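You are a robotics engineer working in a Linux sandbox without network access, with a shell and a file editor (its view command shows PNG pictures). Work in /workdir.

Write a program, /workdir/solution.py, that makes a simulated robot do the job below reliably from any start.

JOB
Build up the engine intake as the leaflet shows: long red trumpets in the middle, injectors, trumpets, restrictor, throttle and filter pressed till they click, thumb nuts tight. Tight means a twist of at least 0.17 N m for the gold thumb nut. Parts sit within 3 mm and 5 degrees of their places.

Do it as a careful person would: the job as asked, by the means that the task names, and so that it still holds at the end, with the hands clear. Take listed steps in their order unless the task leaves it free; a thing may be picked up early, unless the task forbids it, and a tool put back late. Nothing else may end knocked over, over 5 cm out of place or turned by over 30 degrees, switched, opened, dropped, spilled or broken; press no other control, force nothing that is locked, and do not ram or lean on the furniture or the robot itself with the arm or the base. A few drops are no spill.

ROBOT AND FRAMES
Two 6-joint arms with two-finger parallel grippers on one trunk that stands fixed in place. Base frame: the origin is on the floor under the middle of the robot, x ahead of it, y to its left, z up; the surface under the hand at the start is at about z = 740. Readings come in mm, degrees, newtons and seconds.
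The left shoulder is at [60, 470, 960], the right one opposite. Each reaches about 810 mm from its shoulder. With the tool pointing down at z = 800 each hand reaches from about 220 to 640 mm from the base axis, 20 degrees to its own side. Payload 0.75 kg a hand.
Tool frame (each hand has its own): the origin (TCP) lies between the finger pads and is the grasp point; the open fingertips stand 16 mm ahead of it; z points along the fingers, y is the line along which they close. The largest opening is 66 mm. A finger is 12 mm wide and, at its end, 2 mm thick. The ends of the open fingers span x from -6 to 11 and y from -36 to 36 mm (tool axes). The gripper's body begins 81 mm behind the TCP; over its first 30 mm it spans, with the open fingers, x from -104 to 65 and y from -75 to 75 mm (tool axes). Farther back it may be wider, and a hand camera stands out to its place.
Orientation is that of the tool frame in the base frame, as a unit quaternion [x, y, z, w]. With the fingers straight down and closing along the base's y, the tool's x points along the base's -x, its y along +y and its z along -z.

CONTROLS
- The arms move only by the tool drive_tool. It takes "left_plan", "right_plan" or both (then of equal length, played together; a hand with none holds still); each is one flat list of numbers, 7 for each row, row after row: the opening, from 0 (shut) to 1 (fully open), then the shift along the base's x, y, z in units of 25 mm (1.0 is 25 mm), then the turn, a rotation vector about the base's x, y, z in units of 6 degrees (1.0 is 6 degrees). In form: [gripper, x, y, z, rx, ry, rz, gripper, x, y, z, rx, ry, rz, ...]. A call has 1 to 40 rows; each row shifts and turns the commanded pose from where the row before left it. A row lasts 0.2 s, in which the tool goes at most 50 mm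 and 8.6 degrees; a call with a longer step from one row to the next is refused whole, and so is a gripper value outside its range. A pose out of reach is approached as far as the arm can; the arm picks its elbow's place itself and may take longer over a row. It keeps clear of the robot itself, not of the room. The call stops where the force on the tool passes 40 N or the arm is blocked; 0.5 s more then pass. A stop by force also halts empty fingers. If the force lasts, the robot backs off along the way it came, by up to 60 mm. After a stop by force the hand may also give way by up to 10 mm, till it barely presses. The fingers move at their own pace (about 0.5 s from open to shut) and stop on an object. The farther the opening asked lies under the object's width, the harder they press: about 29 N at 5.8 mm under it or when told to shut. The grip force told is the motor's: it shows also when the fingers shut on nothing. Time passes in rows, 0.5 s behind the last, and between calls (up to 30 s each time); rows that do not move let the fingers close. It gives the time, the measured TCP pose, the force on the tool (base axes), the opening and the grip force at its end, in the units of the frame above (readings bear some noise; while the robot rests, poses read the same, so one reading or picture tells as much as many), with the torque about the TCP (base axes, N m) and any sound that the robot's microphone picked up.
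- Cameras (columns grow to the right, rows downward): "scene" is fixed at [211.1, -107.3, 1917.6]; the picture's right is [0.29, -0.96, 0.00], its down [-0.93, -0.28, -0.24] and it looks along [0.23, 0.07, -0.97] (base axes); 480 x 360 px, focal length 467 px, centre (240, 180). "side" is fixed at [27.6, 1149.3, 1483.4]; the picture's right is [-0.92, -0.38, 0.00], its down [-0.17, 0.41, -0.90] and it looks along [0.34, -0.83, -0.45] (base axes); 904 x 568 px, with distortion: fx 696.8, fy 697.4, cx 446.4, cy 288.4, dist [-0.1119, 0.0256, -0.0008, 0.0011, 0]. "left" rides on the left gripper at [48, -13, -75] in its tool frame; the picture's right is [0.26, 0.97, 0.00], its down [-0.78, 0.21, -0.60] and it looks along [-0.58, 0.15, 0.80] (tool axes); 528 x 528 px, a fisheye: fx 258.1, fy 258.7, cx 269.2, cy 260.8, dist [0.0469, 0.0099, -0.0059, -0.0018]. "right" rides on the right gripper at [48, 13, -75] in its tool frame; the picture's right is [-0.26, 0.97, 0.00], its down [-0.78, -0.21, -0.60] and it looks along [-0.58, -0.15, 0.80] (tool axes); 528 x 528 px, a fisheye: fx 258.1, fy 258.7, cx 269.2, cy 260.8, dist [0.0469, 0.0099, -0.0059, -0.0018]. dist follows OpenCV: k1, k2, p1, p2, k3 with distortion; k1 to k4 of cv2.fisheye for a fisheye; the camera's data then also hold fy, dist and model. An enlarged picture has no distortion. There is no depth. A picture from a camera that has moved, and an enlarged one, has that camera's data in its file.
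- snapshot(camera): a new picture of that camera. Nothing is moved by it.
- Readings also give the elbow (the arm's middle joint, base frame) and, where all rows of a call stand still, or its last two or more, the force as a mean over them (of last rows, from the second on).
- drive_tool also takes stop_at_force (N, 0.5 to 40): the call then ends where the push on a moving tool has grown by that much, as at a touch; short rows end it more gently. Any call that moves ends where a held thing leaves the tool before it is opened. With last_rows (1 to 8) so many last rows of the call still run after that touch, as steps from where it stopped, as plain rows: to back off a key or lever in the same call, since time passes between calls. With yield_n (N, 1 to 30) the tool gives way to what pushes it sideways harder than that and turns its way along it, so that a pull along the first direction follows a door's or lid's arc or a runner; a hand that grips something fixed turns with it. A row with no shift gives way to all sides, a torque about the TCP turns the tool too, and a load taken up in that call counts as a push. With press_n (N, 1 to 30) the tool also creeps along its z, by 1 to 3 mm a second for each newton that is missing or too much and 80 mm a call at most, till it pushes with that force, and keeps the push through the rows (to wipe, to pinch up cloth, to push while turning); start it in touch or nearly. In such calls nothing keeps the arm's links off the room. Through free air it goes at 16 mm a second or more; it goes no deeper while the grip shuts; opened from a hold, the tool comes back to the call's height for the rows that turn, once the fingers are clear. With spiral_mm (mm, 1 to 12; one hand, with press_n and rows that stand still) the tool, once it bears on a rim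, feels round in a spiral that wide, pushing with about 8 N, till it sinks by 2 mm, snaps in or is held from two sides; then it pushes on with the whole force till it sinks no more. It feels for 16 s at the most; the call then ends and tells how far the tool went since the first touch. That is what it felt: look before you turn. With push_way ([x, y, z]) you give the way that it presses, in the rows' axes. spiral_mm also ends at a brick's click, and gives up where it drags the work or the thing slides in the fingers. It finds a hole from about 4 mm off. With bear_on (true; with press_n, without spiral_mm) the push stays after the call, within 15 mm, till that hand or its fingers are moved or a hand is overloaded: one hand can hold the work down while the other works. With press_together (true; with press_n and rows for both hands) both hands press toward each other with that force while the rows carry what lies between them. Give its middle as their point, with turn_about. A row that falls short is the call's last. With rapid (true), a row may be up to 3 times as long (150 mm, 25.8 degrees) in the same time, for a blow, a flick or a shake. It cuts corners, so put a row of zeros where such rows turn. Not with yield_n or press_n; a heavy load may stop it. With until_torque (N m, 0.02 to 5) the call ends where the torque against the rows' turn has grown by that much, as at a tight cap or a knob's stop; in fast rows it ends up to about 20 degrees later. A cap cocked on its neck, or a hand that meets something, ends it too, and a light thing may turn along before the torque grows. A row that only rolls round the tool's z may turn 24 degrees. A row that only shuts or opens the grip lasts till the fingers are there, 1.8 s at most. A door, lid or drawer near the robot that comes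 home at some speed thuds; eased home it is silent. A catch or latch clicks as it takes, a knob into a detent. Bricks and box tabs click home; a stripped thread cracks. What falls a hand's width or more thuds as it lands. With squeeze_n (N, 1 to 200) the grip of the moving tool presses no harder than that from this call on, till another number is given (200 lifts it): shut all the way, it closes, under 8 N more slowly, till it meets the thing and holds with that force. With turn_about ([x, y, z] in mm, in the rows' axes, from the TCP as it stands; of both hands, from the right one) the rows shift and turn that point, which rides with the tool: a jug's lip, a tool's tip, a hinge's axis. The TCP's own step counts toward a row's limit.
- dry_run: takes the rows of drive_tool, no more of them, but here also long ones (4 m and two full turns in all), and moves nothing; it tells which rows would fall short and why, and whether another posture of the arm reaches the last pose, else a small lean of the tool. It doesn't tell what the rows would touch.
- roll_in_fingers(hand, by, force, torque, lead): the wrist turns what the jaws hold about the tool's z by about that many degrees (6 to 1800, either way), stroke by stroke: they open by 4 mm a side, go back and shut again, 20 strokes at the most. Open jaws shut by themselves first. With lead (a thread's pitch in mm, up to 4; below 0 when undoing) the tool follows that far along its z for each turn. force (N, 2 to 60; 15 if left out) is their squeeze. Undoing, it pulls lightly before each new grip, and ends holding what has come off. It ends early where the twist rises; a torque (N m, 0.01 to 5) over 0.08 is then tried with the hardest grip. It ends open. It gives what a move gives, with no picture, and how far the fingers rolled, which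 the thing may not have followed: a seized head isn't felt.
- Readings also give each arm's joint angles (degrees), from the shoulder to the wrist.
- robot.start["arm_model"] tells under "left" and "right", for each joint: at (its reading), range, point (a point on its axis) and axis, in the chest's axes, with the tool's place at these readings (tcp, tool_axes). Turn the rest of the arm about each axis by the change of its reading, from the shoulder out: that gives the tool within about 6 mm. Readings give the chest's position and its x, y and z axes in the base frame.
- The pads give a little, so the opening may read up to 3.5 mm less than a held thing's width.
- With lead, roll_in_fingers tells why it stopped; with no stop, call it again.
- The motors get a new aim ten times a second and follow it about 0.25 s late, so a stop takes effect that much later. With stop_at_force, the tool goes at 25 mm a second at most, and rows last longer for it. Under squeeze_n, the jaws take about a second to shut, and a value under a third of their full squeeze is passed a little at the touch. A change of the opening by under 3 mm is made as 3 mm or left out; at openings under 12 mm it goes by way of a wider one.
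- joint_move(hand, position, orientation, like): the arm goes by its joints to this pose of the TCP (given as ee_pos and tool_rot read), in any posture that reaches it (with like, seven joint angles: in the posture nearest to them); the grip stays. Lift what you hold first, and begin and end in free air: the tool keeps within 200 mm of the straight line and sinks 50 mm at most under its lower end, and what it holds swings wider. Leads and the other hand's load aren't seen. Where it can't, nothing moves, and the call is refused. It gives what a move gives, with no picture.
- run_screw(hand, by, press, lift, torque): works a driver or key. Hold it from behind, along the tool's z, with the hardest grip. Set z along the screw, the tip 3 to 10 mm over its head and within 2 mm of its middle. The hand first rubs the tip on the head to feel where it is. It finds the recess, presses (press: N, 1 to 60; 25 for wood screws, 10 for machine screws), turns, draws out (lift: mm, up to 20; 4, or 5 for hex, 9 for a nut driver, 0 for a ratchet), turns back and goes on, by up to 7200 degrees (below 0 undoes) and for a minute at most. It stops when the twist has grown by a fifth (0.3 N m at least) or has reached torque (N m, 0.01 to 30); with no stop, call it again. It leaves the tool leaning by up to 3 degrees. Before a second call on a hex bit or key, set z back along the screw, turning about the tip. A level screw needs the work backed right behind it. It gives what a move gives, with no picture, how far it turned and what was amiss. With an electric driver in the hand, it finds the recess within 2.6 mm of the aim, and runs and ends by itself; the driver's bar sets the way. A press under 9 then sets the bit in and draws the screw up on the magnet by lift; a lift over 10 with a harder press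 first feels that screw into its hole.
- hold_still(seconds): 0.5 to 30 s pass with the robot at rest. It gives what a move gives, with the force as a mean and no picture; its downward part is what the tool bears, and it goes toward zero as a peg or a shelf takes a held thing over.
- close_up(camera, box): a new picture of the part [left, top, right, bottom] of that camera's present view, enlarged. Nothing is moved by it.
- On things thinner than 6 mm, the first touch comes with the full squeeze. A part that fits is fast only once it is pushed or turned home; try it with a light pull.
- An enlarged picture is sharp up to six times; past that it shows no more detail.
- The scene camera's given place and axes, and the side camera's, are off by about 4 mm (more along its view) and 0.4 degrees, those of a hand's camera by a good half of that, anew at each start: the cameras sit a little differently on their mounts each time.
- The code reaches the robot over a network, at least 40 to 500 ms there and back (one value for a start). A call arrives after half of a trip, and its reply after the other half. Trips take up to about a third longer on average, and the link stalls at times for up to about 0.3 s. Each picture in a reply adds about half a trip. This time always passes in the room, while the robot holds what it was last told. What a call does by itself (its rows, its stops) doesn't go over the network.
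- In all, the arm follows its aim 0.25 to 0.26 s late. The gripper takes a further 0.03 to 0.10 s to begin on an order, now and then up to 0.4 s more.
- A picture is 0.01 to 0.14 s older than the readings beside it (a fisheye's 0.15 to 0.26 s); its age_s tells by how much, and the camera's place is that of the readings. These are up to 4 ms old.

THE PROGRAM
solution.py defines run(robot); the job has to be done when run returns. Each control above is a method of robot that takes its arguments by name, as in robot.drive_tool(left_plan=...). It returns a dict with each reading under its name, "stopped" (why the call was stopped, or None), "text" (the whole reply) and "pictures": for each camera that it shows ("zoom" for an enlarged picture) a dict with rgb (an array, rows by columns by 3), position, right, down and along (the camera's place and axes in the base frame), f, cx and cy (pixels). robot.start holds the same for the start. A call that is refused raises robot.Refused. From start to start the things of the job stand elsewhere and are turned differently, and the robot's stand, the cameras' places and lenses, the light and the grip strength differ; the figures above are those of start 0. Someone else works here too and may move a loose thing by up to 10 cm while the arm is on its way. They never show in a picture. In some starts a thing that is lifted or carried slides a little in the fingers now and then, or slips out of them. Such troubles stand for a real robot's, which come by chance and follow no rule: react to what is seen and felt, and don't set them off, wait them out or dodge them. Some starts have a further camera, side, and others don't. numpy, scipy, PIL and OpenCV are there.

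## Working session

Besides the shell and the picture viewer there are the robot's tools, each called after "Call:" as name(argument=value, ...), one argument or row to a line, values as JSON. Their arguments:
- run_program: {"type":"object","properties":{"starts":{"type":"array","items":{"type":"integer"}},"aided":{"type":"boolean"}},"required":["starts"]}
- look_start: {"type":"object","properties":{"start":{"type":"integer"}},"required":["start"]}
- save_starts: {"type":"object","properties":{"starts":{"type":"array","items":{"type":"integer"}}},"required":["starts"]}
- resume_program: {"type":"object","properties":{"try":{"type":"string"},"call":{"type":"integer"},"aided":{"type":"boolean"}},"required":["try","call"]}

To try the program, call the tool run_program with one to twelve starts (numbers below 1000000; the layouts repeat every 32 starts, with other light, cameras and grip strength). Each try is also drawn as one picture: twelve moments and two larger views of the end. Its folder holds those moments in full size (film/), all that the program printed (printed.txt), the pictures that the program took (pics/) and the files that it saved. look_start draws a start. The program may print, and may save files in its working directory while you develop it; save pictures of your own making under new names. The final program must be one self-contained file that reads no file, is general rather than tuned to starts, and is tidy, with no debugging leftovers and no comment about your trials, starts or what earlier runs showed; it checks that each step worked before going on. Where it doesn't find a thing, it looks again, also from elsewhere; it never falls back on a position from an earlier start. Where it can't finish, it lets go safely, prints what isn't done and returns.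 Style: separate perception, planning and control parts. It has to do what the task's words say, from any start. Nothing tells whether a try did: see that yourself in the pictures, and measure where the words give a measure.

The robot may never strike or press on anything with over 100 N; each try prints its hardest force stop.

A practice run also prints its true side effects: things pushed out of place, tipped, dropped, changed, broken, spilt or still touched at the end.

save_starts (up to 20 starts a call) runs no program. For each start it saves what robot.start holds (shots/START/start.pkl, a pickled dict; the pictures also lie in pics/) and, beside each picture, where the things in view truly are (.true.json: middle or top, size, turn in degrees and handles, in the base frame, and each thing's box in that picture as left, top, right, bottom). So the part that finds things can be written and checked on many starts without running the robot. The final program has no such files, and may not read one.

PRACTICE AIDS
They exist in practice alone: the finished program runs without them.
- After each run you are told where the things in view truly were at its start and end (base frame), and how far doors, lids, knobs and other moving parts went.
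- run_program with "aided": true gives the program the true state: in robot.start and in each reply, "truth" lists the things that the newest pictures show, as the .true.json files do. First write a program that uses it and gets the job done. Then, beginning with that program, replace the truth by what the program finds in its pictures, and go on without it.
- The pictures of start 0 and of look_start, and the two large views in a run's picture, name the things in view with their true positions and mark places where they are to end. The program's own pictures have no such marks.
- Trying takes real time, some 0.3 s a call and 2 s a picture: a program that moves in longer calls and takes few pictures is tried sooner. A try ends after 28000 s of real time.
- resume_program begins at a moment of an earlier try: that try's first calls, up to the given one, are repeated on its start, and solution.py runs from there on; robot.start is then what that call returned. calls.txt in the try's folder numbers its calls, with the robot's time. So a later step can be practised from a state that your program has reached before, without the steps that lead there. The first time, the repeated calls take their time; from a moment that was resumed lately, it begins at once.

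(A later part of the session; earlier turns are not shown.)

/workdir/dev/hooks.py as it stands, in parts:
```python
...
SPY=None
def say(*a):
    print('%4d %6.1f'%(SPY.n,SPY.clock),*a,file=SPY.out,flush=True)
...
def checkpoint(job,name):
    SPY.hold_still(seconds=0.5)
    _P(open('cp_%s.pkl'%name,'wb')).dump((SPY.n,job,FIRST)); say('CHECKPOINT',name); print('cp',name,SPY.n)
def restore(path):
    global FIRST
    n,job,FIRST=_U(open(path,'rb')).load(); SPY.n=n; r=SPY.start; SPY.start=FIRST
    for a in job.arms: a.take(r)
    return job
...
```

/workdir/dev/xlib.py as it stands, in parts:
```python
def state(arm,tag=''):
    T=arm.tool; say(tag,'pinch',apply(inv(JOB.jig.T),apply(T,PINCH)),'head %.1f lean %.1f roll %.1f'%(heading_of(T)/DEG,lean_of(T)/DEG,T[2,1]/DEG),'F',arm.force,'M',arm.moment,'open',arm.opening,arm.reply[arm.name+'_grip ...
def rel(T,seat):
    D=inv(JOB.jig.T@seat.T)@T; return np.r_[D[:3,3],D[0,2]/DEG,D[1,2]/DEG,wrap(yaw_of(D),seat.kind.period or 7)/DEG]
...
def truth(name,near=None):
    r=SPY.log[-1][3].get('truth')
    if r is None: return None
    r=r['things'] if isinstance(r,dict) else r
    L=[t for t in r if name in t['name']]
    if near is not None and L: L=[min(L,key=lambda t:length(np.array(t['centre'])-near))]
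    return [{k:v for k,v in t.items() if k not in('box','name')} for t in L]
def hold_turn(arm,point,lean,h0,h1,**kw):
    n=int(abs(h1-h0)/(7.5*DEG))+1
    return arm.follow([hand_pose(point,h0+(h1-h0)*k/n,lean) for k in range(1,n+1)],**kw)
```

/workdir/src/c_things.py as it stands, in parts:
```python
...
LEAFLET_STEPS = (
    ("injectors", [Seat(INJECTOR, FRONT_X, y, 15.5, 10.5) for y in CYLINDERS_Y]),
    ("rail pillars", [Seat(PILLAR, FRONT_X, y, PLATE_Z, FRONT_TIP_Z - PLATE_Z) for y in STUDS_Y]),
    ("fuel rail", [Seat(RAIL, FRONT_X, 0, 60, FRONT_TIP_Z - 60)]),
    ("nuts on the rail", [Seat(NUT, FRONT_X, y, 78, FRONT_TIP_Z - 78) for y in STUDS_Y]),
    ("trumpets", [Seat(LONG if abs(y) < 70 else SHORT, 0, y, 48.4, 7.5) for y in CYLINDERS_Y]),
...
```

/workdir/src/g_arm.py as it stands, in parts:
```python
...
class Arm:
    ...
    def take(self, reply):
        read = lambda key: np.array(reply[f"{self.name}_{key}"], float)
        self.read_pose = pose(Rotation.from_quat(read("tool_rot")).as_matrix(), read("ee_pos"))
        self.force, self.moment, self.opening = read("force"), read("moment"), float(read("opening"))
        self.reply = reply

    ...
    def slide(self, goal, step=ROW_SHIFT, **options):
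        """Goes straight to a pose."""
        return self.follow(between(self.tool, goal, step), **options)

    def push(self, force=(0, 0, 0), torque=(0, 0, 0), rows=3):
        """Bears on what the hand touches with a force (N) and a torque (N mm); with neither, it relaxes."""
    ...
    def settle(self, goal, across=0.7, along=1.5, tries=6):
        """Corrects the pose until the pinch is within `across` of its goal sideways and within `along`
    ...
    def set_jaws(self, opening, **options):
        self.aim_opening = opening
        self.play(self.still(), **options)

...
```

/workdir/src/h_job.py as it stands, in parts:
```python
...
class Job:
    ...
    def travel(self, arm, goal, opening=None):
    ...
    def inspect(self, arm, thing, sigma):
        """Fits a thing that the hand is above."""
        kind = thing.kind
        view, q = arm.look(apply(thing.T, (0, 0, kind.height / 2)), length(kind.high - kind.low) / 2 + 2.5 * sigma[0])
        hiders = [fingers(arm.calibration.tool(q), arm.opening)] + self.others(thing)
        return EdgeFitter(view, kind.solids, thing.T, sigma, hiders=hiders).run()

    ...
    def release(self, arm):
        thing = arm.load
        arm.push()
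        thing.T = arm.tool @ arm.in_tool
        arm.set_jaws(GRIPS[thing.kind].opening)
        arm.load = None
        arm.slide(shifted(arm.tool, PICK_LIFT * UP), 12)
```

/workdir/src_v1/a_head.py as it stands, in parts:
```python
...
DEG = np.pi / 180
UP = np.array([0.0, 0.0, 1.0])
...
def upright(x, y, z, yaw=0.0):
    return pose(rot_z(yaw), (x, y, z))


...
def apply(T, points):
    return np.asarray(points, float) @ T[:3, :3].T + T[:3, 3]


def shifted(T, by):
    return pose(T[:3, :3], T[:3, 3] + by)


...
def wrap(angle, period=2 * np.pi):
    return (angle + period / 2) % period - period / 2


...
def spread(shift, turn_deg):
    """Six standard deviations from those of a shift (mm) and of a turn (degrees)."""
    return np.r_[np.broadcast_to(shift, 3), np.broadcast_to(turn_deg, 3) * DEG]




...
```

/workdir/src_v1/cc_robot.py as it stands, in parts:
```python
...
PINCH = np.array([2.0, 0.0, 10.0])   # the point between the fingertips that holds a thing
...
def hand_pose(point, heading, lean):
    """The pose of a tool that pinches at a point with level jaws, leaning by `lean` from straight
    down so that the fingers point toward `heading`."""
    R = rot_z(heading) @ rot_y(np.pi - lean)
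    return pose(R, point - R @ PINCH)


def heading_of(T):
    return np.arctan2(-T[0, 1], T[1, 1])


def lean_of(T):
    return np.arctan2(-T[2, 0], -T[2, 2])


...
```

```bash
cd /workdir; cat dev/hooks.py dev/xlib.py dev/x3.py dev/x5.py dev/sh.py dev/fl.py mk.sh dev/p1.py dev/s1.py; ls runs/016_start0 runs/016_start0/keep
```

```text
# ---------------- development hooks (never part of the final program)
import pickle, time, os, sys, traceback
np.set_printoptions(precision=2, suppress=True, linewidth=200)
class Spy:
    def __init__(s, robot, first=0):
        s._r=robot; s.start=robot.start; s.Refused=robot.Refused; s.n=first; s.clock=0; s.log=[]; s.out=open('log.txt','w'); s.fits=0; s.t0=time.time()
    def __getattr__(s, name):
        f=getattr(s._r,name)
        def call(**kw):
            s.n+=1
            r=f(**kw); s.clock=r.get('clock',s.clock)
            s.log.append((s.n,name,kw,{k:v for k,v in r.items() if k!='pictures'}))
            extra=[l.replace('tool went since the first touch','went') for l in r['text'].split('\n') if not l.startswith(('left','right','clock','chest','stopped','stops so'))] if name not in('snapshot','close_up') else []
            if r.get('stopped') or extra: say('  !',name if name!='drive_tool' else '',{k:v for k,v in kw.items() if 'plan' not in k and k!='push_way'},(r.get('stopped') or '').replace('the commanded pose is now the measured one','CMD=MEAS').replace('it sank and bears again, or is held from two sides','SANK').replace('stopped in ',''),extra)
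            return r
        return call
SPY=None
def say(*a):
    print('%4d %6.1f'%(SPY.n,SPY.clock),*a,file=SPY.out,flush=True)
def picture(view,fitter=None,fit=None,s=1):
    im=cv2.resize(view.rgb,None,fx=s,fy=s,interpolation=cv2.INTER_CUBIC)
    if fitter is not None and len(getattr(fitter,'points',()))>0:
        uv,n,_=fitter.image(fit.twist); gap,st=fitter.offsets(uv,n,0.8)
        for p,g,w in zip(uv,gap,st):
            cv2.circle(im,tuple(np.round(((p+0.5)*s-0.5)*16).astype(int)),12,(0,255,0) if abs(g)<0.8 and w>0.4 else (255,0,255),-1,cv2.LINE_AA,4)
    return im
_run=EdgeFitter.run
def _spy_run(self,*a,**k):
    t=time.time(); f=_run(self,*a,**k)
    if self.view.T[2,3]<1500:
        name=next((k.name for k in ALL_KINDS if k.solids is self.solids),'mix').replace(' ','_')
        SPY.fits+=1; os.makedirs('fits',exist_ok=True); tag='fits/%04d_%03d_%s'%(SPY.n,SPY.fits,name)
        cv2.imwrite(tag+'.jpg',picture(self.view,self,f)[...,::-1])
        dump_fit(tag,self,f,name)
        say('  fit',name,'sup %.2f n %d'%(f.support,f.count),f.twist/spread(1,1),'%.1fs'%(time.time()-t))
    return f
def dump_fit(tag,F,f,name):
    v=F.view
    pickle.dump(dict(rgb=cv2.imencode('.png',v.rgb)[1],T=v.T,focal=v.focal,centre=v.centre,fisheye=v.fisheye,name=name,guess=F.guess,sigma=F.sigma,pivot=F.pivot,fit=f.T,step=F.step,
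        hiders=[(h.kind.name,h.T) if hasattr(h,'kind') else ([s.corners for s in h.solids if hasattr(s,'corners')],h.T) for h in F.hiders]),open(tag+'.pkl','wb'))
EdgeFitter.run=_spy_run
ALL_KINDS=[v for v in list(globals().values()) if isinstance(v,Kind)]
def plain(o):
    if isinstance(o,Kind): return ('KIND',o.name)
    return None
class _P(pickle.Pickler):
    def persistent_id(s,o):
        if isinstance(o,Kind): return 'K:'+o.name
        if isinstance(o,Spy): return 'robot'
        if isinstance(o,type) and globals().get(o.__name__) is o and o.__module__==Kind.__module__: return 'C:'+o.__name__
        for k in ALL_KINDS:
            if o is k.solids: return 'S:'+k.name
class _U(pickle.Unpickler):
    def persistent_load(s,p):
        if p=='robot': return SPY
        if p[0]=='C': return globals()[p[2:]]
        k=next(k for k in ALL_KINDS if k.name==p[2:]); return k if p[0]=='K' else k.solids
def checkpoint(job,name):
    SPY.hold_still(seconds=0.5)
    _P(open('cp_%s.pkl'%name,'wb')).dump((SPY.n,job,FIRST)); say('CHECKPOINT',name); print('cp',name,SPY.n)
def restore(path):
    global FIRST
    n,job,FIRST=_U(open(path,'rb')).load(); SPY.n=n; r=SPY.start; SPY.start=FIRST
    for a in job.arms: a.take(r)
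    return job
def run(robot):
    global SPY,FIRST
    SPY=Spy(robot); FIRST=robot.start
    try: main(SPY)
    except Exception: say(traceback.format_exc()); print(traceback.format_exc()[-900:])
    finally: pickle.dump(SPY.log,open('calls.pkl','wb')); print('real %.0fs'%(time.time()-SPY.t0))
def keep(view,name):
    os.makedirs('keep',exist_ok=True); cv2.imwrite('keep/%04d_%s.png'%(SPY.n,name),view.rgb[...,::-1])
    pickle.dump((view.T,view.focal,view.centre,view.fisheye),open('keep/%04d_%s.pkl'%(SPY.n,name),'wb'))
def side_zoom(X,half,name):
    p=SPY.start['pictures'].get('side')
    if p is None: return
    v=View.of(p); P=apply(inv(v.T),X); x=P[:2]/P[2]; r2=x@x; uv=x*(1+p['dist'][0]*r2+p['dist'][1]*r2*r2)*v.focal+v.centre; h=half*v.focal[0]/P[2]
    keep(View.of(SPY.close_up(camera='side',box=[float(a) for a in (uv[0]-h,uv[1]-h*.63,uv[0]+h,uv[1]+h*.63)])['pictures']['zoom']),name)
def state(arm,tag=''):
    T=arm.tool; say(tag,'pinch',apply(inv(JOB.jig.T),apply(T,PINCH)),'head %.1f lean %.1f roll %.1f'%(heading_of(T)/DEG,lean_of(T)/DEG,T[2,1]/DEG),'F',arm.force,'M',arm.moment,'open',arm.opening,arm.reply[arm.name+'_grip_force'])
def rel(T,seat):
    D=inv(JOB.jig.T@seat.T)@T; return np.r_[D[:3,3],D[0,2]/DEG,D[1,2]/DEG,wrap(yaw_of(D),seat.kind.period or 7)/DEG]
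def where(arm,seat,tag):
    say(tag,'off',rel(arm.tool@arm.in_tool,seat),'F',arm.force,'M',arm.moment,'open',arm.opening)
def plan(job,seat):
    m=Planner(job.arms,job.things,job.table).next_move([t for t in job.things if t.kind is seat.kind and t.seat is None],job.jig.T@seat.T,seat.depth+12)
    say('PLAN',seat.kind.name,seat.T[:3,3],'%.1f'%m.cost,m.arm.name,'lean %.0f pick %.0f place %.0f'%(lean_of(m.pick)/DEG,heading_of(m.pick)/DEG,heading_of(m.place)/DEG),m.thing.T[:3,3])
    return m
def upgrade(job):
    for t in job.things:
        t.__dict__.setdefault('seat',None)
    for a in job.arms:
        for k,v in dict(led=True,load=None,in_tool=None).items(): a.__dict__.setdefault(k,v)
    job.__dict__.setdefault('table',Slab(rectangle(250,1000,-700,700),-1000,3000)); return job
def truth(name,near=None):
    r=SPY.log[-1][3].get('truth')
    if r is None: return None
    r=r['things'] if isinstance(r,dict) else r
    L=[t for t in r if name in t['name']]
    if near is not None and L: L=[min(L,key=lambda t:length(np.array(t['centre'])-near))]
    return [{k:v for k,v in t.items() if k not in('box','name')} for t in L]
def hold_turn(arm,point,lean,h0,h1,**kw):
    n=int(abs(h1-h0)/(7.5*DEG))+1
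    return arm.follow([hand_pose(point,h0+(h1-h0)*k/n,lean) for k in range(1,n+1)],**kw)
def main(robot):
    global JOB
    job=JOB=Job(robot); job.survey()
    for arm in job.arms: job.make_room(arm); job.calibrate(arm)
    checkpoint(job,'cal')
    for name,seats in LEAFLET_STEPS[:3]:
        for seat in seats:
            m=plan(job,seat); arm=m.arm
            job.pick(m); job.hover(m,seat); where(arm,seat,'hover'); arm.sounds=[]
            job.lower(arm,seat); where(arm,seat,'low')
            for F in (8,14,20,26) if seat.kind in CLICKING else (6,):
                arm.push((0,0,-F)); where(arm,seat,'push %d'%F)
                if arm.heard('snap'): break
            arm.push(); where(arm,seat,'relaxed')
            job.check_load(arm); where(arm,seat,'seen')
            T=arm.tool; job.release(arm); say('lift err',arm.tool[:3,3]-T[:3,3]-40*UP)
            m.thing.T=job.jig.T@seat.T
            f=job.inspect(arm,m.thing,spread((1,1,2),(1,1,2 if seat.kind.period else 0))); say('SEATED',rel(f.T,seat))
            m.thing.seat=seat
        checkpoint(job,name.replace(' ','_'))
def main(robot):
    global JOB
    job=JOB=restore('/workdir/runs/015_start0/cp_fuel_rail.pkl')
    seat=LEAFLET_STEPS[3][1][0]; goal=job.jig.T@seat.T
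    m=plan(job,seat); arm=m.arm; nut=m.thing
    job.pick(m); say(truth('nut',nut.T[:3,3])); job.hover(m,seat); where(arm,seat,'hover'); side_zoom(goal[:3,3],50,'hover')
    job.lower(arm,seat); where(arm,seat,'low')
    arm.push((0,0,-3)); where(arm,seat,'push'); job.check_load(arm); where(arm,seat,'seen'); say(truth('nut',goal[:3,3])); side_zoom(goal[:3,3],50,'on')
    checkpoint(job,'nut_on')
    for k in range(3):
        T=arm.tool; hold_turn(arm,apply(T,PINCH)-3*UP,lean_of(T),heading_of(T),heading_of(T)-20*DEG,touching=True); where(arm,seat,'turned'); job.check_load(arm); where(arm,seat,'seen'); say(truth('nut',goal[:3,3]))
    job.release(arm)
    a2,lean,h0,h1=plan_strokes(job.arms,shifted(goal,5*UP),job.others(nut)); say(a2.name,lean/DEG,h0/DEG,h1/DEG); arm=a2; job.make_room(arm)
    job.travel(arm,hand_pose(apply(nut.T,(0,0,35)),h0,lean),36)
    for k in range(6):
        f=job.inspect(arm,nut,spread((1.5,1.5,2),(1,1,5))); nut.T=f.T; say('NUT',rel(f.T,seat),truth('nut',goal[:3,3]))
        p=apply(upright(*f.T[:3,3]),(0,0,10)); T=hand_pose(p,h0,lean); arm.slide(T,10); arm.settle(T,1.2,1.5); state(arm,'at')
        arm.set_jaws(0,squeeze_n=200); state(arm,'shut')
        hold_turn(arm,p,lean,h0,h1,touching=True); state(arm,'turned')
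        arm.push(); arm.set_jaws(36); hold_turn(arm,p,lean,h1,h0); state(arm,'back')
import sys,glob,cv2,numpy as np
# usage: sh.py ncols scale files...
n=int(sys.argv[1]); s=float(sys.argv[2]); F=[f for a in sys.argv[3:] for f in sorted(glob.glob(a))]
ims=[]
for f in F:
    im=cv2.imread(f); im=cv2.resize(im,None,fx=s*528/im.shape[0],fy=s*528/im.shape[0],interpolation=cv2.INTER_AREA if s<1 else cv2.INTER_CUBIC)
    cv2.putText(im,f.split('/')[-1][:-4],(3,14),0,.45,(0,255,255)); ims.append(im)
h=max(i.shape[0] for i in ims); w=max(i.shape[1] for i in ims)
W=np.zeros((h*((len(ims)+n-1)//n),w*min(n,len(ims)),3),np.uint8)
for k,i in enumerate(ims): W[h*(k//n):h*(k//n)+i.shape[0],w*(k%n):w*(k%n)+i.shape[1]]=i
cv2.imwrite('/workdir/tmp/a.png',W); print(len(ims),W.shape)
from vis import *
KINDS={k.name.replace(' ','_'):k for k in list(globals().values()) if isinstance(k,Kind)}
def loadfit(pat):
    f=sorted(glob.glob('/workdir/runs/'+pat+'*.pkl'))[0]; d=pickle.load(open(f,'rb'))
    d['view']=View(cv2.imdecode(d['rgb'],1),d['T'],d['focal'],d['centre'],d['fisheye'])
    d['hiders']=[Thing(KINDS[a.replace(' ','_')],T) if isinstance(a,str) else Body([Hull(c) for c in a],T) for a,T in d['hiders']]
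    return d
def loadkeep(pat):
    f=sorted(glob.glob('/workdir/runs/'+pat+'*.pkl'))[0]; T,fo,c,fi=pickle.load(open(f,'rb'))
    return View(cv2.imread(f[:-4]+'.png')[...,::-1].copy(),T,fo,c,fi)
def profile(v,T,z0,z1,R,s=8,solids=None,gamma=0.7):
    e=apply(inv(T),v.T[:3,3]); d=np.array([-e[0],-e[1],0]); d/=length(d); u=np.array([d[1],-d[0],0])
    U,V=np.meshgrid(np.arange(-R*s,R*s+1)/s,np.arange(z1*s,z0*s-1,-1)/s)
    uv=v.project(apply(T,U[...,None]*u+V[...,None]*UP)).astype(np.float32)
    im=cv2.remap(v.rgb,uv,None,cv2.INTER_CUBIC); im=(255*(im/255.)**gamma).astype(np.uint8); g=im.copy()
    for r in range(-R//5*5+5,R+1,5): cv2.line(g,((r+R)*s,0),((r+R)*s,2000),(255,255,255)); cv2.putText(im,str(r),((r+R)*s-8,12),0,.4,(255,255,0)) if r%10==0 else 0
    for z in range(z0//5*5+5,z1,5): cv2.line(g,(0,(z1-z)*s),(2000,(z1-z)*s),(255,255,255)); cv2.putText(im,str(z),(0,(z1-z)*s),0,.4,(255,255,0)) if z%10==0 else 0
    im=cv2.addWeighted(im,.75,g,.25,0)
    if solids:
        F=EdgeFitter(v,solids,T,np.ones(6),step=0.7)
        if F.sample(np.zeros(6)):
            P=F.points; t=-(e@d)/((P-e)@d); Q=e+(P-e)*t[:,None]
            for a,b in zip(Q@u,Q[:,2]): cv2.circle(im,(int((a+R)*s*16),int((z1-b)*s*16)),10,(255,0,255),-1,cv2.LINE_AA,4)
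    return im
#!/bin/bash
cd /workdir; export LC_ALL=C
if [ -z "$1" ]; then cat src/*.py > solution.py; else cat src/*.py dev/hooks.py dev/xlib.py dev/$1.py > solution.py; fi
python -c "exec(open('/workdir/solution.py').read())"
from fl import *
class FakeArm:
    def __init__(s,name):
        s.name=name; sd=1 if name=='left' else -1; s.shoulder=np.array([60,470.*sd,960]); s.mount=pose(p=(48,-13*sd,-75)); s.calibration=Calibration(s.shoulder,s.mount)
arms=[FakeArm('left'),FakeArm('right')]
def layout(i):
    things=[Thing(KINDS[n.replace(' ','_')],T) for n,T in pickle.load(open(f'/workdir/tmp/lay{i}.pkl','rb'))]
    rack=next(t for t in things if t.kind is RACK)
    things+=[Thing(INJECTOR,rack.T@pose(p=(0,y,RACK_FLOOR_Z))) for y in RACK_SLOTS_Y]
    return things
if __name__=='__main__':
  for i in map(int,sys.argv[1:]):
    things=layout(i); jig=things[0]; table=Slab(rectangle(250,1000,-700,700),-1000,3000); out=[]; t0=time.time()
    for name,seats in LEAFLET_STEPS:
        loose=[t for t in things if t.kind in [s.kind for s in seats] and t.seat is None]; my=np.mean([t.T[1,3] for t in loose])
        o=name[:4]+':'
        for seat in sorted(seats,key=lambda s:-abs((jig.T@s.T)[1,3]-my)):
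            for k in range(3):
                m=Planner(arms,things,table).next_move([t for t in things if t.kind is seat.kind and t.seat is None],jig.T@seat.T,seat.depth+12)
                if m.arm is None: o+=' FAIL'; break
                m.thing.T=m.goal; done=m.goal[2,3]>TABLE_Z+5
                o+=' %s%d/%.0f%s'%(m.arm.name[0].upper(),round(lean_of(m.pick)/DEG),m.cost,'' if done else '>')
                if done: m.thing.seat=seat; break
        out.append(o)
    print(i,jig.T[:2,3].round(),' | '.join(out),'%.0fs'%(time.time()-t0))
from mos import *
def overlay(v,things,im=None,s=1,hiders=()):
    im=cv2.resize(v.rgb,None,fx=s,fy=s,interpolation=cv2.INTER_CUBIC) if im is None else im
    for t in things:
        F=EdgeFitter(v,t.solids,t.T,np.ones(6),hiders=hiders)
        if F.sample(np.zeros(6)):
            for p in v.project(apply(t.T,F.points)): cv2.circle(im,tuple(np.round(((p+.5)*s-.5)*16).astype(int)),10,(255,0,255),-1,cv2.LINE_AA,4)
    return im
if __name__=='__main__':
  ims=[]
  for i in map(int,sys.argv[1:]):
    p,L=mosaic(i); t0=time.time(); v=plan_view([View.of(p)]); S=Survey(v); known=[]; out=[]
    for kind in (JIG,LEAFLET,RAIL,RACK,COVER,SHORT,LONG,RESTRICTOR,NUT,FILTER,THROTTLE,PILLAR):
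        f=S.find(kind,known,kind.count) if kind is not LEAFLET else [S.find_leaflet(known[0])]; known+=f
        out.append('%s %s'%(kind.name[:5],S.trace[:kind.count+1]))
    print(i,' '.join(out),'%.1fs'%(time.time()-t0))
    ims.append(overlay(v,known)); pickle.dump([(t.kind.name,t.T) for t in known],open(f'/workdir/tmp/lay{i}.pkl','wb'))
  sheet(ims,3,'/workdir/tmp/a.png',0.4)
runs/016_start0:
calls.pkl
calls.txt
cp_nut_on.pkl
film
film.png
fits
keep
log.txt
pics
printed.txt
solution.py

runs/016_start0/keep:
0254_hover.pkl
0254_hover.png
0259_on.pkl
0259_on.png
```

```bash
cd /workdir
cat > dev/x6.py <<'E'
def main(robot):
    global JOB
    job=JOB=restore('/workdir/runs/016_start0/cp_nut_on.pkl')
    seat=LEAFLET_STEPS[3][1][0]; goal=job.jig.T@seat.T
    arm=job.arms[1]; nut=arm.load
    T=arm.tool; hold_turn(arm,apply(T,PINCH)-3*UP,lean_of(T),heading_of(T),heading_of(T)-60*DEG,touching=True)
    job.release(arm)
    h0=70*DEG; lean=0
    job.travel(arm,hand_pose(apply(nut.T,(0,0,35)),h0,lean),36)
    def look():
        f=job.inspect(arm,nut,spread((1.5,1.5,2),(1,1,5))); nut.T=f.T; say('NUT',rel(f.T,seat),truth('nut',goal[:3,3])); return f
    for k in range(3):
        f=look()
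        p=apply(upright(*f.T[:3,3]),(0,0,10)); T=hand_pose(p,h0,lean); arm.slide(T,10); arm.settle(T,1.2,1.5); state(arm,'at')
        r=robot.roll_in_fingers(hand=arm.name,by=1800,lead=1.0,force=12); arm.take(r); say(r['text'].replace('\n',' | ')[-700:]); state(arm,'rolled')
        arm.command=None; arm.aim_opening=36
        if r['stopped']: break
    f=look()
    checkpoint(job,'snug')
    p=apply(upright(*f.T[:3,3]),(0,0,10))
    for sq in (8,12,16,22,200):
        T=hand_pose(p,h0,lean); arm.slide(T,10); arm.settle(T,1.2,1.5)
        arm.set_jaws(0,squeeze_n=sq); state(arm,'shut %d'%sq); M=[]
        for k in range(8):
            hold_turn(arm,p,lean,h0-k*7*DEG,h0-(k+1)*7*DEG,touching=True); M.append(arm.moment[2])
        say('Mz',np.array(M)); state(arm,'turned'); arm.push(); arm.set_jaws(36); look()
E
./mk.sh x6
```

```text
(no output)
```

Call:
resume_program(
  try="016_start0",
  call=260,
  aided=true,
)

```text
start 0: the program ran to its end; ended at 593 s after 99 calls; force stops 0; side effects: intake rail is still touched; picture: runs/017_start0/film.png
truly, at the start (base frame, mm): rail pillar middle [574.0, 230.0, 763.0], turned -113.0 degrees; rail pillar middle [697.0, 183.0, 763.0], turned -118.0 degrees; fuel rail middle [296.0, -78.0, 749.0], turned -83.0 degrees; plenum cover middle [596.0, 344.0, 778.0], turned 1.0 degrees; fuel injector middle [383.0, 102.0, 773.0], turned -83.0 degrees; fuel injector middle [390.0, 48.0, 773.0], turned -83.0 degrees; fuel injector middle [396.0, -7.0, 773.0], turned -83.0 degrees; fuel injector middle [403.0, -61.0, 773.0], turned -83.0 degrees; gold thumb nut middle [328.0, 114.0, 746.0], turned -94.0 degrees; gold thumb nut middle [306.0, 165.0, 746.0], turned -103.0 degrees; short intake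 trumpet middle [344.0, -258.0, 758.0], turned -93.0 degrees; long intake trumpet middle [317.0, -342.0, 765.0], turned -124.0 degrees; long intake trumpet middle [492.0, -240.0, 765.0], turned -101.0 degrees; short intake trumpet middle [420.0, -395.0, 758.0], turned -108.0 degrees; gold thumb nut middle [524.0, 135.0, 746.0], turned -76.0 degrees; gold thumb nut middle [624.0, 174.0, 746.0], turned -63.0 degrees
truly, at the end (base frame, mm): rail pillar middle [477.0, -105.0, 777.0], turned 172.0 degrees; rail pillar middle [478.0, 35.0, 777.0], turned -170.0 degrees; fuel rail middle [477.0, -34.0, 809.0], turned -90.0 degrees; plenum cover middle [596.0, 344.0, 778.0], turned 1.0 degrees; fuel injector middle [473.0, 70.0, 782.0], turned -90.0 degrees; fuel injector middle [473.0, 0.0, 782.0], turned -90.0 degrees; fuel injector middle [473.0, -140.0, 782.0], turned -91.0 degrees; fuel injector middle [473.0, -70.0, 782.0], turned -90.0 degrees; gold thumb nut middle [477.0, -105.0, 830.0], turned 164.0 degrees; gold thumb nut middle [306.0, 165.0, 746.0], turned -103.0 degrees; short intake trumpet middle [344.0, -258.0, 758.0], turned -93.0 degrees; long intake trumpet middle [317.0, -342.0, 765.0], turned -124.0 degrees; long intake trumpet middle [492.0, -240.0, 765.0], turned -101.0 degrees; short intake trumpet middle [420.0, -395.0, 758.0], turned -108.0 degrees; gold thumb nut middle [524.0, 135.0, 746.0], turned -76.0 degrees; gold thumb nut middle [624.0, 174.0, 746.0], turned -63.0 degrees
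cp snug 270
real 93s
```

```bash
cd /workdir; cut -c1-900 runs/017_start0/log.txt
```

```text
 266  459.2   fit thumb_nut sup 0.89 n 220 [ 0.13 -0.7   0.6   0.21 -0.16  0.18] 0.3s
 266  459.2 NUT [ -0.57  -0.     7.55  -0.13  -0.04 -44.4 ] [{'centre': [477.0, -105.0, 830.0], 'size': [23.0, 23.0, 13.0], 'yaw': -147.0, 'tilt': 0, 'foot_top_z': [824.0, 837.0]}]
 267  461.7 at pinch [-78.27 -69.51  96.09] head 69.9 lean -0.3 roll 0.1 F [3.  2.5 4.5] M [-0.18  0.3  -0.03] open 35.3 0.0
 268  490.6   ! roll_in_fingers {'hand': 'right', 'by': 1800, 'lead': 1.0, 'force': 12} the arm has no room for the strokes ['fingers rolled: 186.0', 'strokes: 5']
 268  490.6 | left_force: [0.1, 0.5, 0.3] | left_moment: [0.02, 0.0, -0.03] | left_opening: 29.8 | left_grip_force: 0.0 | left_joint angles: [-53.5, -24.7, 0.0, 109.1, 0.0, 84.5, -10.6] | left_elbow: [17.8, 413.0, 1256.9] | right_ee_pos: [475.1, -101.2, 842.9] | right_tool_rot: [0.917, 0.399, 0.012, 0.003] | right_force: [2.7, 2.6, 1.1] | right_moment: [-0.03, 0.27, 0.02] | right_opening: 22.3 | right_grip_force: 9.7 | right_joint angles: [41.9, 47.3, 0.0, 57.5, -0.8, 73.9, 175.0] | right_elbow: [254.1, -296.1, 1118.9] | chest position: [-0.0, -0.0, 960.0] | chest axes: [[1.0, 0.0, 0.0], [0.0, 1.0, 0.0], [0.0, 0.0, 1.0]] | fingers rolled: 186.0 | strokes: 5 | stopped: the arm has no room for the strokes
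 268  490.6 rolled pinch [-76.81 -69.71  94.82] head -134.0 lean 0.9 roll 0.9 F [2.7 2.6 1.1] M [-0.03  0.27  0.02] open 22.3 9.7
 269  490.6   fit thumb_nut sup 0.85 n 197 [ 1.57  1.03 -1.03 -0.12 -0.18 -7.64] 0.3s
 269  490.6 NUT [  1.27  -0.36   6.52  -0.16   0.18 -52.04] [{'centre': [477.0, -105.0, 830.0], 'size': [23.0, 23.0, 13.0], 'yaw': 45.0, 'tilt': 0, 'foot_top_z': [823.0, 836.0]}]
 270  492.8 CHECKPOINT snug
 272  495.9 shut 8 pinch [-76.54 -69.15  94.61] head -134.5 lean 0.8 roll 0.6 F [-1.7 -0.7  1.1] M [-0.02  0.2  -0.03] open 22.6 7.9
 280  504.4 Mz [0.08 0.05 0.07 0.01 0.05 0.03 0.02 0.02]
 280  504.4 turned pinch [-75.81 -69.19  94.48] head -136.3 lean 0.5 roll -2.4 F [1.8 4.6 0. ] M [-0.12 -0.11  0.02] open 22.6 8.0
 283  506.7   fit thumb_nut sup 0.89 n 218 [ 0.17 -0.11  0.15 -0.01 -0.04 -1.17] 0.3s
 283  506.7 NUT [  1.29  -0.56   6.67  -0.18   0.21 -53.21] [{'centre': [477.0, -105.0, 830.0], 'size': [23.0, 23.0, 13.0], 'yaw': 44.0, 'tilt': 0, 'foot_top_z': [823.0, 836.0]}]
 291  517.0 shut 12 pinch [-77.34 -70.4   91.6 ] head -138.2 lean 0.5 roll -5.1 F [ 6.5 10.6  0.7] M [-0.11  0.24 -0.03] open 22.6 10.2
 299  525.5 Mz [-0.02  0.03  0.08  0.03  0.01  0.07  0.12  0.07]
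 299  525.5 turned pinch [-77.58 -70.59  91.12] head -140.2 lean -0.8 roll -7.8 F [12.9 18.4  1.2] M [-0.32  0.17  0.07] open 22.9 10.6
 302  527.7   fit thumb_nut sup 0.86 n 219 [ 0.61 -0.23 -0.26  0.    0.1   0.92] 0.3s
 302  527.7 NUT [  1.47  -1.19   6.42  -0.12   0.14 -52.3 ] [{'centre': [477.0, -105.0, 830.0], 'size': [23.0, 23.0, 13.0], 'yaw': 45.0, 'tilt': 0, 'foot_top_z': [823.0, 836.0]}]
 310  538.2 shut 16 pinch [-81.89 -73.85  88.75] head -142.6 lean -0.4 roll -11.1 F [ 7.8 16.7  0.6] M [-0.15  0.26  0.11] open 21.4 13.7
 318  546.7 Mz [0.12 0.13 0.14 0.15 0.13 0.17 0.06 0.05]
 318  546.7 turned pinch [-82.32 -73.49  88.26] head -144.7 lean -2.3 roll -13.2 F [ 8.3 19.3  0.6] M [-0.11 -0.11  0.05] open 21.4 14.3
 321  549.1   fit thumb_nut sup 0.80 n 222 [ 0.28 -0.4   0.13 -0.03 -0.01 -7.28] 0.3s
 321  549.1 NUT [  1.33  -1.66   6.55  -0.1    0.16 -59.58] [{'centre': [477.0, -105.0, 830.0], 'size': [23.0, 23.0, 13.0], 'yaw': 58.0, 'tilt': 0, 'foot_top_z': [823.0, 836.0]}]
 329  559.3 shut 22 pinch [-86.6  -77.51  93.77] head -149.0 lean -2.8 roll -18.1 F [ 1.2 15.5  4.8] M [ 0.27 -0.16  0.06] open 20.1 19.1
 334  566.0   !  {} row 2 (right hand): the held thing left the tool; CMD=MEAS []
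 337  569.2 Mz [0.08 0.35 0.31 0.35 0.15 0.15 0.16 0.14]
 337  569.2 turned pinch [ -57.1  -127.23   85.48] head -158.0 lean -2.9 roll -19.0 F [11.9  6.2 -1. ] M [-0.19  0.3   0.14] open 0.0 0.0
 340  571.7   fit thumb_nut sup 0.88 n 150 [-0.24 -0.08  0.05  0.08  0.03  5.63] 0.2s
 340  571.7 NUT [  1.13  -1.49   6.6   -0.15   0.1  -53.95] [{'centre': [477.0, -105.0, 830.0], 'size': [23.0, 23.0, 13.0], 'yaw': 164.0, 'tilt': 0, 'foot_top_z': [823.0, 836.0]}]
 348  581.1 shut 200 pinch [ -60.9  -131.     84.58] head -164.9 lean -2.7 roll -23.4 F [ 8.8  4.8 -0.5] M [0.02 0.26 0.07] open 0.0 22.8
 356  589.7 Mz [0.2  0.2  0.23 0.21 0.19 0.18 0.22 0.25]
 356  589.7 turned pinch [ -64.   -138.54   74.36] head -171.8 lean -3.7 roll -26.1 F [13.3  5.6 -4.7] M [-0.09  0.23  0.25] open 0.0 23.0
 359  592.0   fit thumb_nut sup 0.75 n 113 [ 0.32 -0.53 -0.08  0.05 -0.   -0.03] 0.2s
 359  592.0 NUT [  0.89  -2.06   6.52  -0.19   0.07 -53.98] [{'centre': [477.0, -105.0, 830.0], 'size': [23.0, 23.0, 13.0], 'yaw': 164.0, 'tilt': 0, 'foot_top_z': [823.0, 836.0]}]
```

View /workdir/runs/017_start0/film.png

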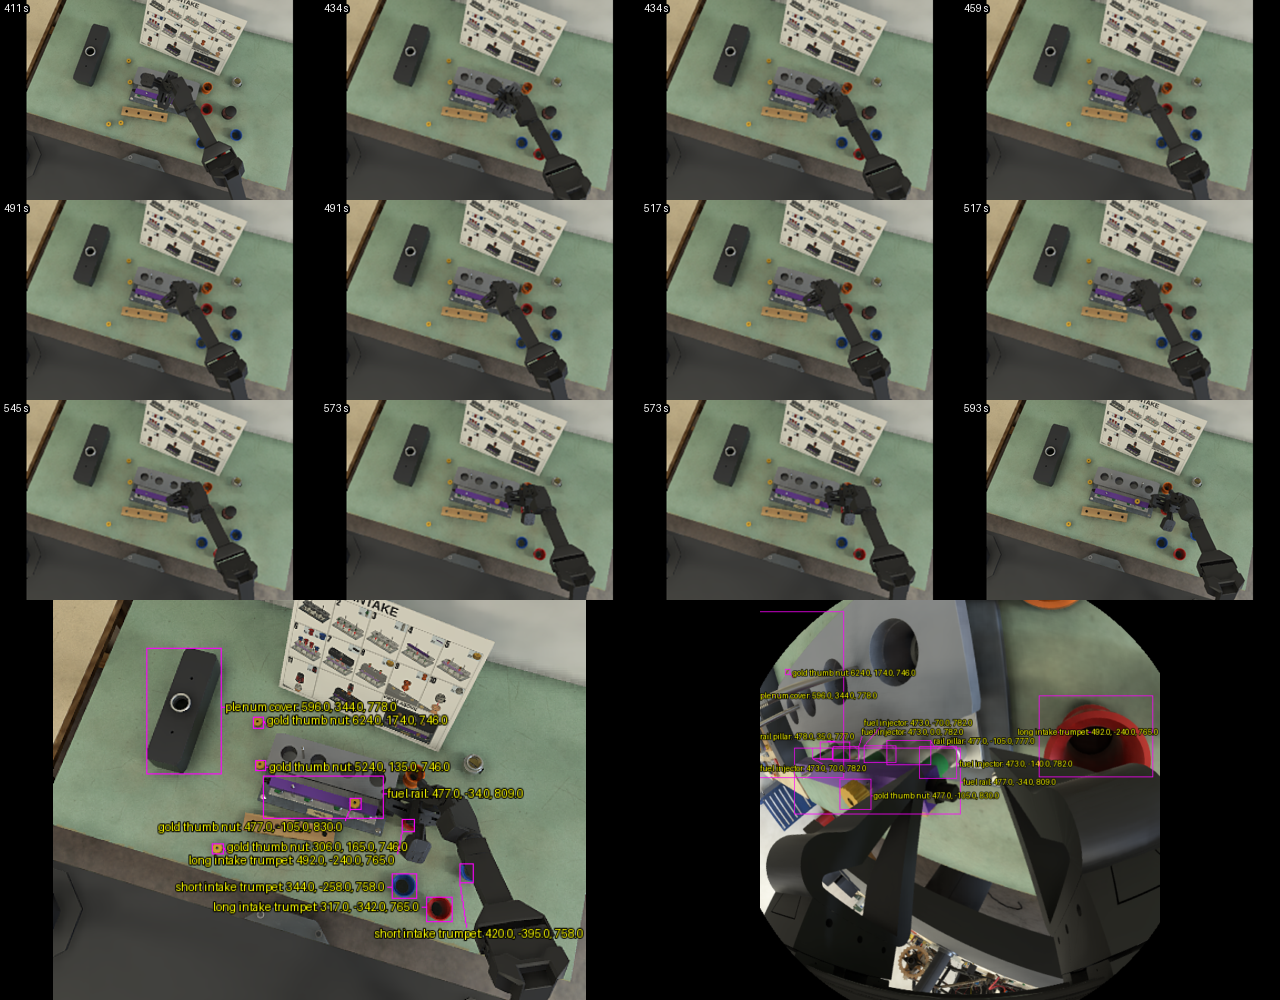

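```bash
cd /workdir
cat > dev/x6.py <<'E'
def main(robot):
    global JOB
    job=JOB=restore('/workdir/runs/016_start0/cp_nut_on.pkl'); SPY.n=324
    seat=LEAFLET_STEPS[3][1][0]; goal=job.jig.T@seat.T
    arm=job.arms[1]; nut=arm.load; arm.load=None; arm.command=None; arm.aim_opening=36; nut.T=shifted(goal,5*UP)
    h0=115*DEG; h1=-35*DEG; lean=0
    def look():
        f=job.inspect(arm,nut,spread((1.5,1.5,2),(1,1,5))); nut.T=f.T; say('NUT',rel(f.T,seat),[(t['foot_top_z'],t['yaw']) for t in truth('nut',goal[:3,3])]); return f
    last=None
    for k in range(14):
        f=look(); yaw=truth('nut',goal[:3,3])[0]['yaw']
        if last is not None and abs(wrap((yaw-last)*DEG))<20*DEG: break
        last=yaw
        p=apply(upright(*f.T[:3,3]),(0,0,9)); T=hand_pose(p,h0,lean); arm.slide(T,10)
        arm.set_jaws(0,squeeze_n=8)
        hold_turn(arm,p,lean,h0,h1,touching=True); state(arm,'turned')
        arm.push(); arm.set_jaws(36); hold_turn(arm,p,lean,h1,h0)
    checkpoint(job,'snug')
    p=apply(upright(*f.T[:3,3]),(0,0,9))
    for sq in (8,12,16,22,200):
        T=hand_pose(p,h0,lean); arm.slide(T,10); arm.settle(T,1.2,1.5)
        arm.set_jaws(0,squeeze_n=sq); state(arm,'shut %d'%sq); M=[]
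        for k in range(8):
            hold_turn(arm,p,lean,h0-k*7*DEG,h0-(k+1)*7*DEG,touching=True); M.append(arm.moment[2])
        say('Mz',np.array(M)); state(arm,'turned'); arm.push(); arm.set_jaws(36); hold_turn(arm,p,lean,h0-56*DEG,h0); look()
    arm.slide(shifted(arm.tool,40*UP),12)
E
./mk.sh x6; tail -3 runs/016_start0/calls.txt | cut -c1-150
```

```text
322 576.0 s drive_tool
323 577.1 s drive_tool
324 582.3 s drive_tool
```

Call:
resume_program(
  try="016_start0",
  call=324,
  aided=true,
)

```text
start 0: the program ran to its end; ended at 872 s after 144 calls; force stops 0; side effects: none; picture: runs/018_start0/film.png
truly, at the start (base frame, mm): rail pillar middle [574.0, 230.0, 763.0], turned -113.0 degrees; rail pillar middle [697.0, 183.0, 763.0], turned -118.0 degrees; fuel rail middle [296.0, -78.0, 749.0], turned -83.0 degrees; plenum cover middle [596.0, 344.0, 778.0], turned 1.0 degrees; fuel injector middle [383.0, 102.0, 773.0], turned -83.0 degrees; fuel injector middle [390.0, 48.0, 773.0], turned -83.0 degrees; fuel injector middle [396.0, -7.0, 773.0], turned -83.0 degrees; fuel injector middle [403.0, -61.0, 773.0], turned -83.0 degrees; gold thumb nut middle [328.0, 114.0, 746.0], turned -94.0 degrees; gold thumb nut middle [306.0, 165.0, 746.0], turned -103.0 degrees; short intake trumpet middle [344.0, -258.0, 758.0], turned -93.0 degrees; long intake trumpet middle [317.0, -342.0, 765.0], turned -124.0 degrees; long intake trumpet middle [492.0, -240.0, 765.0], turned -101.0 degrees; short intake trumpet middle [420.0, -395.0, 758.0], turned -108.0 degrees; gold thumb nut middle [524.0, 135.0, 746.0], turned -76.0 degrees; gold thumb nut middle [624.0, 174.0, 746.0], turned -63.0 degrees
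truly, at the end (base frame, mm): fuel rail middle [477.0, -35.0, 809.0], turned -90.0 degrees; plenum cover middle [596.0, 344.0, 778.0], turned 1.0 degrees; fuel injector middle [473.0, -140.0, 782.0], turned -91.0 degrees; fuel injector middle [473.0, -70.0, 782.0], turned -90.0 degrees; gold thumb nut middle [477.0, -105.0, 824.0], turned -88.0 degrees; gold thumb nut middle [306.0, 165.0, 746.0], turned -103.0 degrees; short intake trumpet middle [344.0, -258.0, 758.0], turned -93.0 degrees; long intake trumpet middle [317.0, -342.0, 765.0], turned -124.0 degrees; long intake trumpet middle [492.0, -240.0, 765.0], turned -101.0 degrees; short intake trumpet middle [420.0, -395.0, 758.0], turned -108.0 degrees; gold thumb nut middle [524.0, 135.0, 746.0], turned -76.0 degrees; gold thumb nut middle [624.0, 174.0, 746.0], turned -63.0 degrees; air restrictor middle [591.0, -218.0, 769.0], turned -104.0 degrees; throttle body middle [663.0, -346.0, 759.0], turned -112.0 degrees; air filter middle [511.0, -344.0, 771.0], turned -125.0 degrees; injector board middle [396.0, 23.0, 749.0], turned -83.0 degrees
cp snug 396
real 226s
```

```bash
cd /workdir; grep -v ' fit ' runs/018_start0/log.txt | cut -c1-200
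```

```text
 325    0.0 NUT [-0.33 -0.61  4.78 -0.07  0.01  9.33] [([821.0, 834.0], 47.0)]
 328  592.0   !  {} row 18 (right hand): the held thing left the tool; CMD=MEAS []
 328  592.0 turned pinch [-78.68 -69.34 103.13] head -8.5 lean 0.3 roll -1.1 F [4.7 4.  1. ] M [-0.15  0.32  0.  ] open 0.0 15.3
 332  600.7 NUT [-0.09 -0.37  4.71 -0.13 -0.05  4.78] [([821.0, 834.0], -58.0)]
 335  614.1 turned pinch [-80.43 -68.7   86.58] head -34.0 lean -0.0 roll -0.4 F [20.  17.9 -1.2] M [-0.22  0.26  0.05] open 20.8 8.2
 339  622.5 NUT [-0.36 -0.53  4.11 -0.13  0.01 13.85] [([820.0, 833.0], 171.0)]
 342  631.8 turned pinch [-78.08 -70.33  90.03] head -34.9 lean 0.1 roll -0.1 F [16.5 14.5 -5.4] M [ 0.07 -0.06  0.04] open 20.8 8.2
 346  640.1 NUT [-0.18 -0.41  3.87 -0.1   0.01 15.42] [([820.0, 833.0], 33.0)]
 349  649.6 turned pinch [-76.52 -71.25  90.52] head -35.0 lean -0.0 roll 0.1 F [12.1 10.1 -4.3] M [ 0.03 -0.05  0.06] open 21.1 8.1
 353  657.9 NUT [ 0.04 -0.35  3.22 -0.14  0.   20.16] [([820.0, 833.0], -102.0)]
 356  667.3 turned pinch [-77.6  -70.43  90.13] head -34.5 lean 0.1 roll -0.1 F [16.2 15.5  0.6] M [-0.24  0.21  0.07] open 22.0 6.3
 360  675.8 NUT [-0.41 -0.47  2.96 -0.1  -0.03 16.  ] [([819.0, 832.0], 114.0)]
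 363  685.1 turned pinch [-77.93 -70.61  90.64] head -34.9 lean 0.1 roll 0.7 F [14.7 12.7  0. ] M [ 0.11 -0.17  0.05] open 22.6 8.0
 367  693.5 NUT [-0.15 -0.54  2.51 -0.08 -0.03  6.82] [([819.0, 832.0], -36.0)]
 370  702.8 turned pinch [-77.97 -70.42  88.61] head -34.4 lean 0.2 roll 0.1 F [14.6 13.6 -5. ] M [ 0.07 -0.16  0.07] open 21.1 5.0
 374  711.2 NUT [-0.34 -0.45  1.99 -0.13 -0.02 11.17] [([818.0, 831.0], 169.0)]
 377  720.6 turned pinch [-78.81 -69.77  88.91] head -34.3 lean -0.1 roll 0.2 F [18.4 17.2 -3.6] M [-0.27  0.2   0.08] open 20.8 8.0
 381  729.1 NUT [-0.19 -0.5   1.82 -0.15  0.   16.01] [([818.0, 831.0], 34.0)]
 384  739.0 turned pinch [-84.12 -66.07  88.95] head -33.8 lean -0.2 roll -0.1 F [ 2.1  4.5 -3.1] M [ 0.15 -0.26  0.03] open 20.5 6.9
 388  747.3 NUT [-0.1  -0.62  1.33 -0.15  0.   16.77] [([818.0, 831.0], -66.0)]
 391  757.5 turned pinch [-84.01 -65.88  88.51] head -34.3 lean -0.0 roll -0.6 F [13.4 14.1 -0.1] M [-0.21  0.25  0.02] open 20.5 6.1
 395  765.9 NUT [-0.37 -0.52  1.43 -0.16 -0.01 16.23] [([818.0, 831.0], -66.0)]
 396  768.1 CHECKPOINT snug
 399  773.0 shut 8 pinch [-77.54 -70.94  88.89] head 114.9 lean -0.2 roll 0.4 F [-13.7 -13.4  -0.5] M [ 0.33 -0.28  0.  ] open 22.6 7.8
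 407  784.6 Mz [0.11 0.07 0.01 0.13 0.09 0.13 0.12 0.08]
 407  784.6 turned pinch [-77.84 -70.26  88.7 ] head 59.1 lean 0.2 roll -0.1 F [0.7 0.  3.2] M [-0.29  0.24  0.08] open 22.3 7.9
 411  790.4 NUT [-0.3  -0.72  1.47 -0.15 -0.01 15.91] [([818.0, 831.0], -67.0)]
 413  794.1 shut 12 pinch [-77.85 -70.16  88.21] head 115.4 lean 0.0 roll -0.2 F [-5.7 -5.1  1.3] M [ 0.   -0.02 -0.02] open 22.3 11.0
 421  805.1 Mz [ 0.08  0.03 -0.03  0.19  0.22  0.2   0.3   0.25]
 421  805.1 turned pinch [-80.25 -74.8   88.34] head 60.0 lean -1.2 roll 0.5 F [-18.6 -17.    6. ] M [ 0.09 -0.18  0.25] open 21.7 10.3
 425  810.8 NUT [-0.16 -0.58  1.51 -0.06 -0.02 11.88] [([818.0, 831.0], -71.0)]
 427  814.5 shut 16 pinch [-78.12 -70.56  88.29] head 115.2 lean 0.0 roll -0.3 F [ 4.2  4.  -1.5] M [-0.05  0.12  0.05] open 22.0 13.9
 435  825.1 Mz [0.13 0.05 0.   0.13 0.32 0.29 0.33 0.3 ]
 435  825.1 turned pinch [-79.48 -73.91  88.74] head 60.7 lean -0.7 roll 0.0 F [-19.9 -19.4   5.6] M [ 0.18 -0.15  0.3 ] open 22.0 17.8
 439  831.0 NUT [-0.26 -0.38  1.32 -0.08 -0.03  6.22] [([818.0, 831.0], -76.0)]
 441  834.4 shut 22 pinch [-77.92 -69.96  87.59] head 115.2 lean 0.0 roll -0.3 F [16.  14.8  0.3] M [-0.19  0.3   0.03] open 21.7 19.4
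 449  844.7 Mz [0.22 0.17 0.07 0.01 0.2  0.29 0.29 0.28]
 449  844.7 turned pinch [-79.56 -73.84  88.24] head 60.5 lean -0.6 roll 0.4 F [9.3 7.2 0.5] M [ 0.15 -0.15  0.28] open 22.0 20.4
 453  850.5 NUT [-0.15 -0.53  1.25 -0.11 -0.05  4.78] [([818.0, 831.0], -78.0)]
 455  853.8 shut 200 pinch [-77.99 -69.89  89.11] head 115.6 lean -0.1 roll -0.3 F [3.7 2.3 0. ] M [ 0.    0.3  -0.07] open 21.4 29.2
 463  863.8 Mz [0.39 0.34 0.17 0.05 0.06 0.42 0.49 0.38]
 463  863.8 turned pinch [-78.32 -71.94  89.06] head 61.5 lean -0.2 roll 0.0 F [13.6 10.1  3.2] M [-0.21  0.31  0.38] open 21.1 28.8
 467  869.6 NUT [-0.29 -0.55  1.51 -0.11 -0.03 14.62] [([818.0, 831.0], -88.0)]
```

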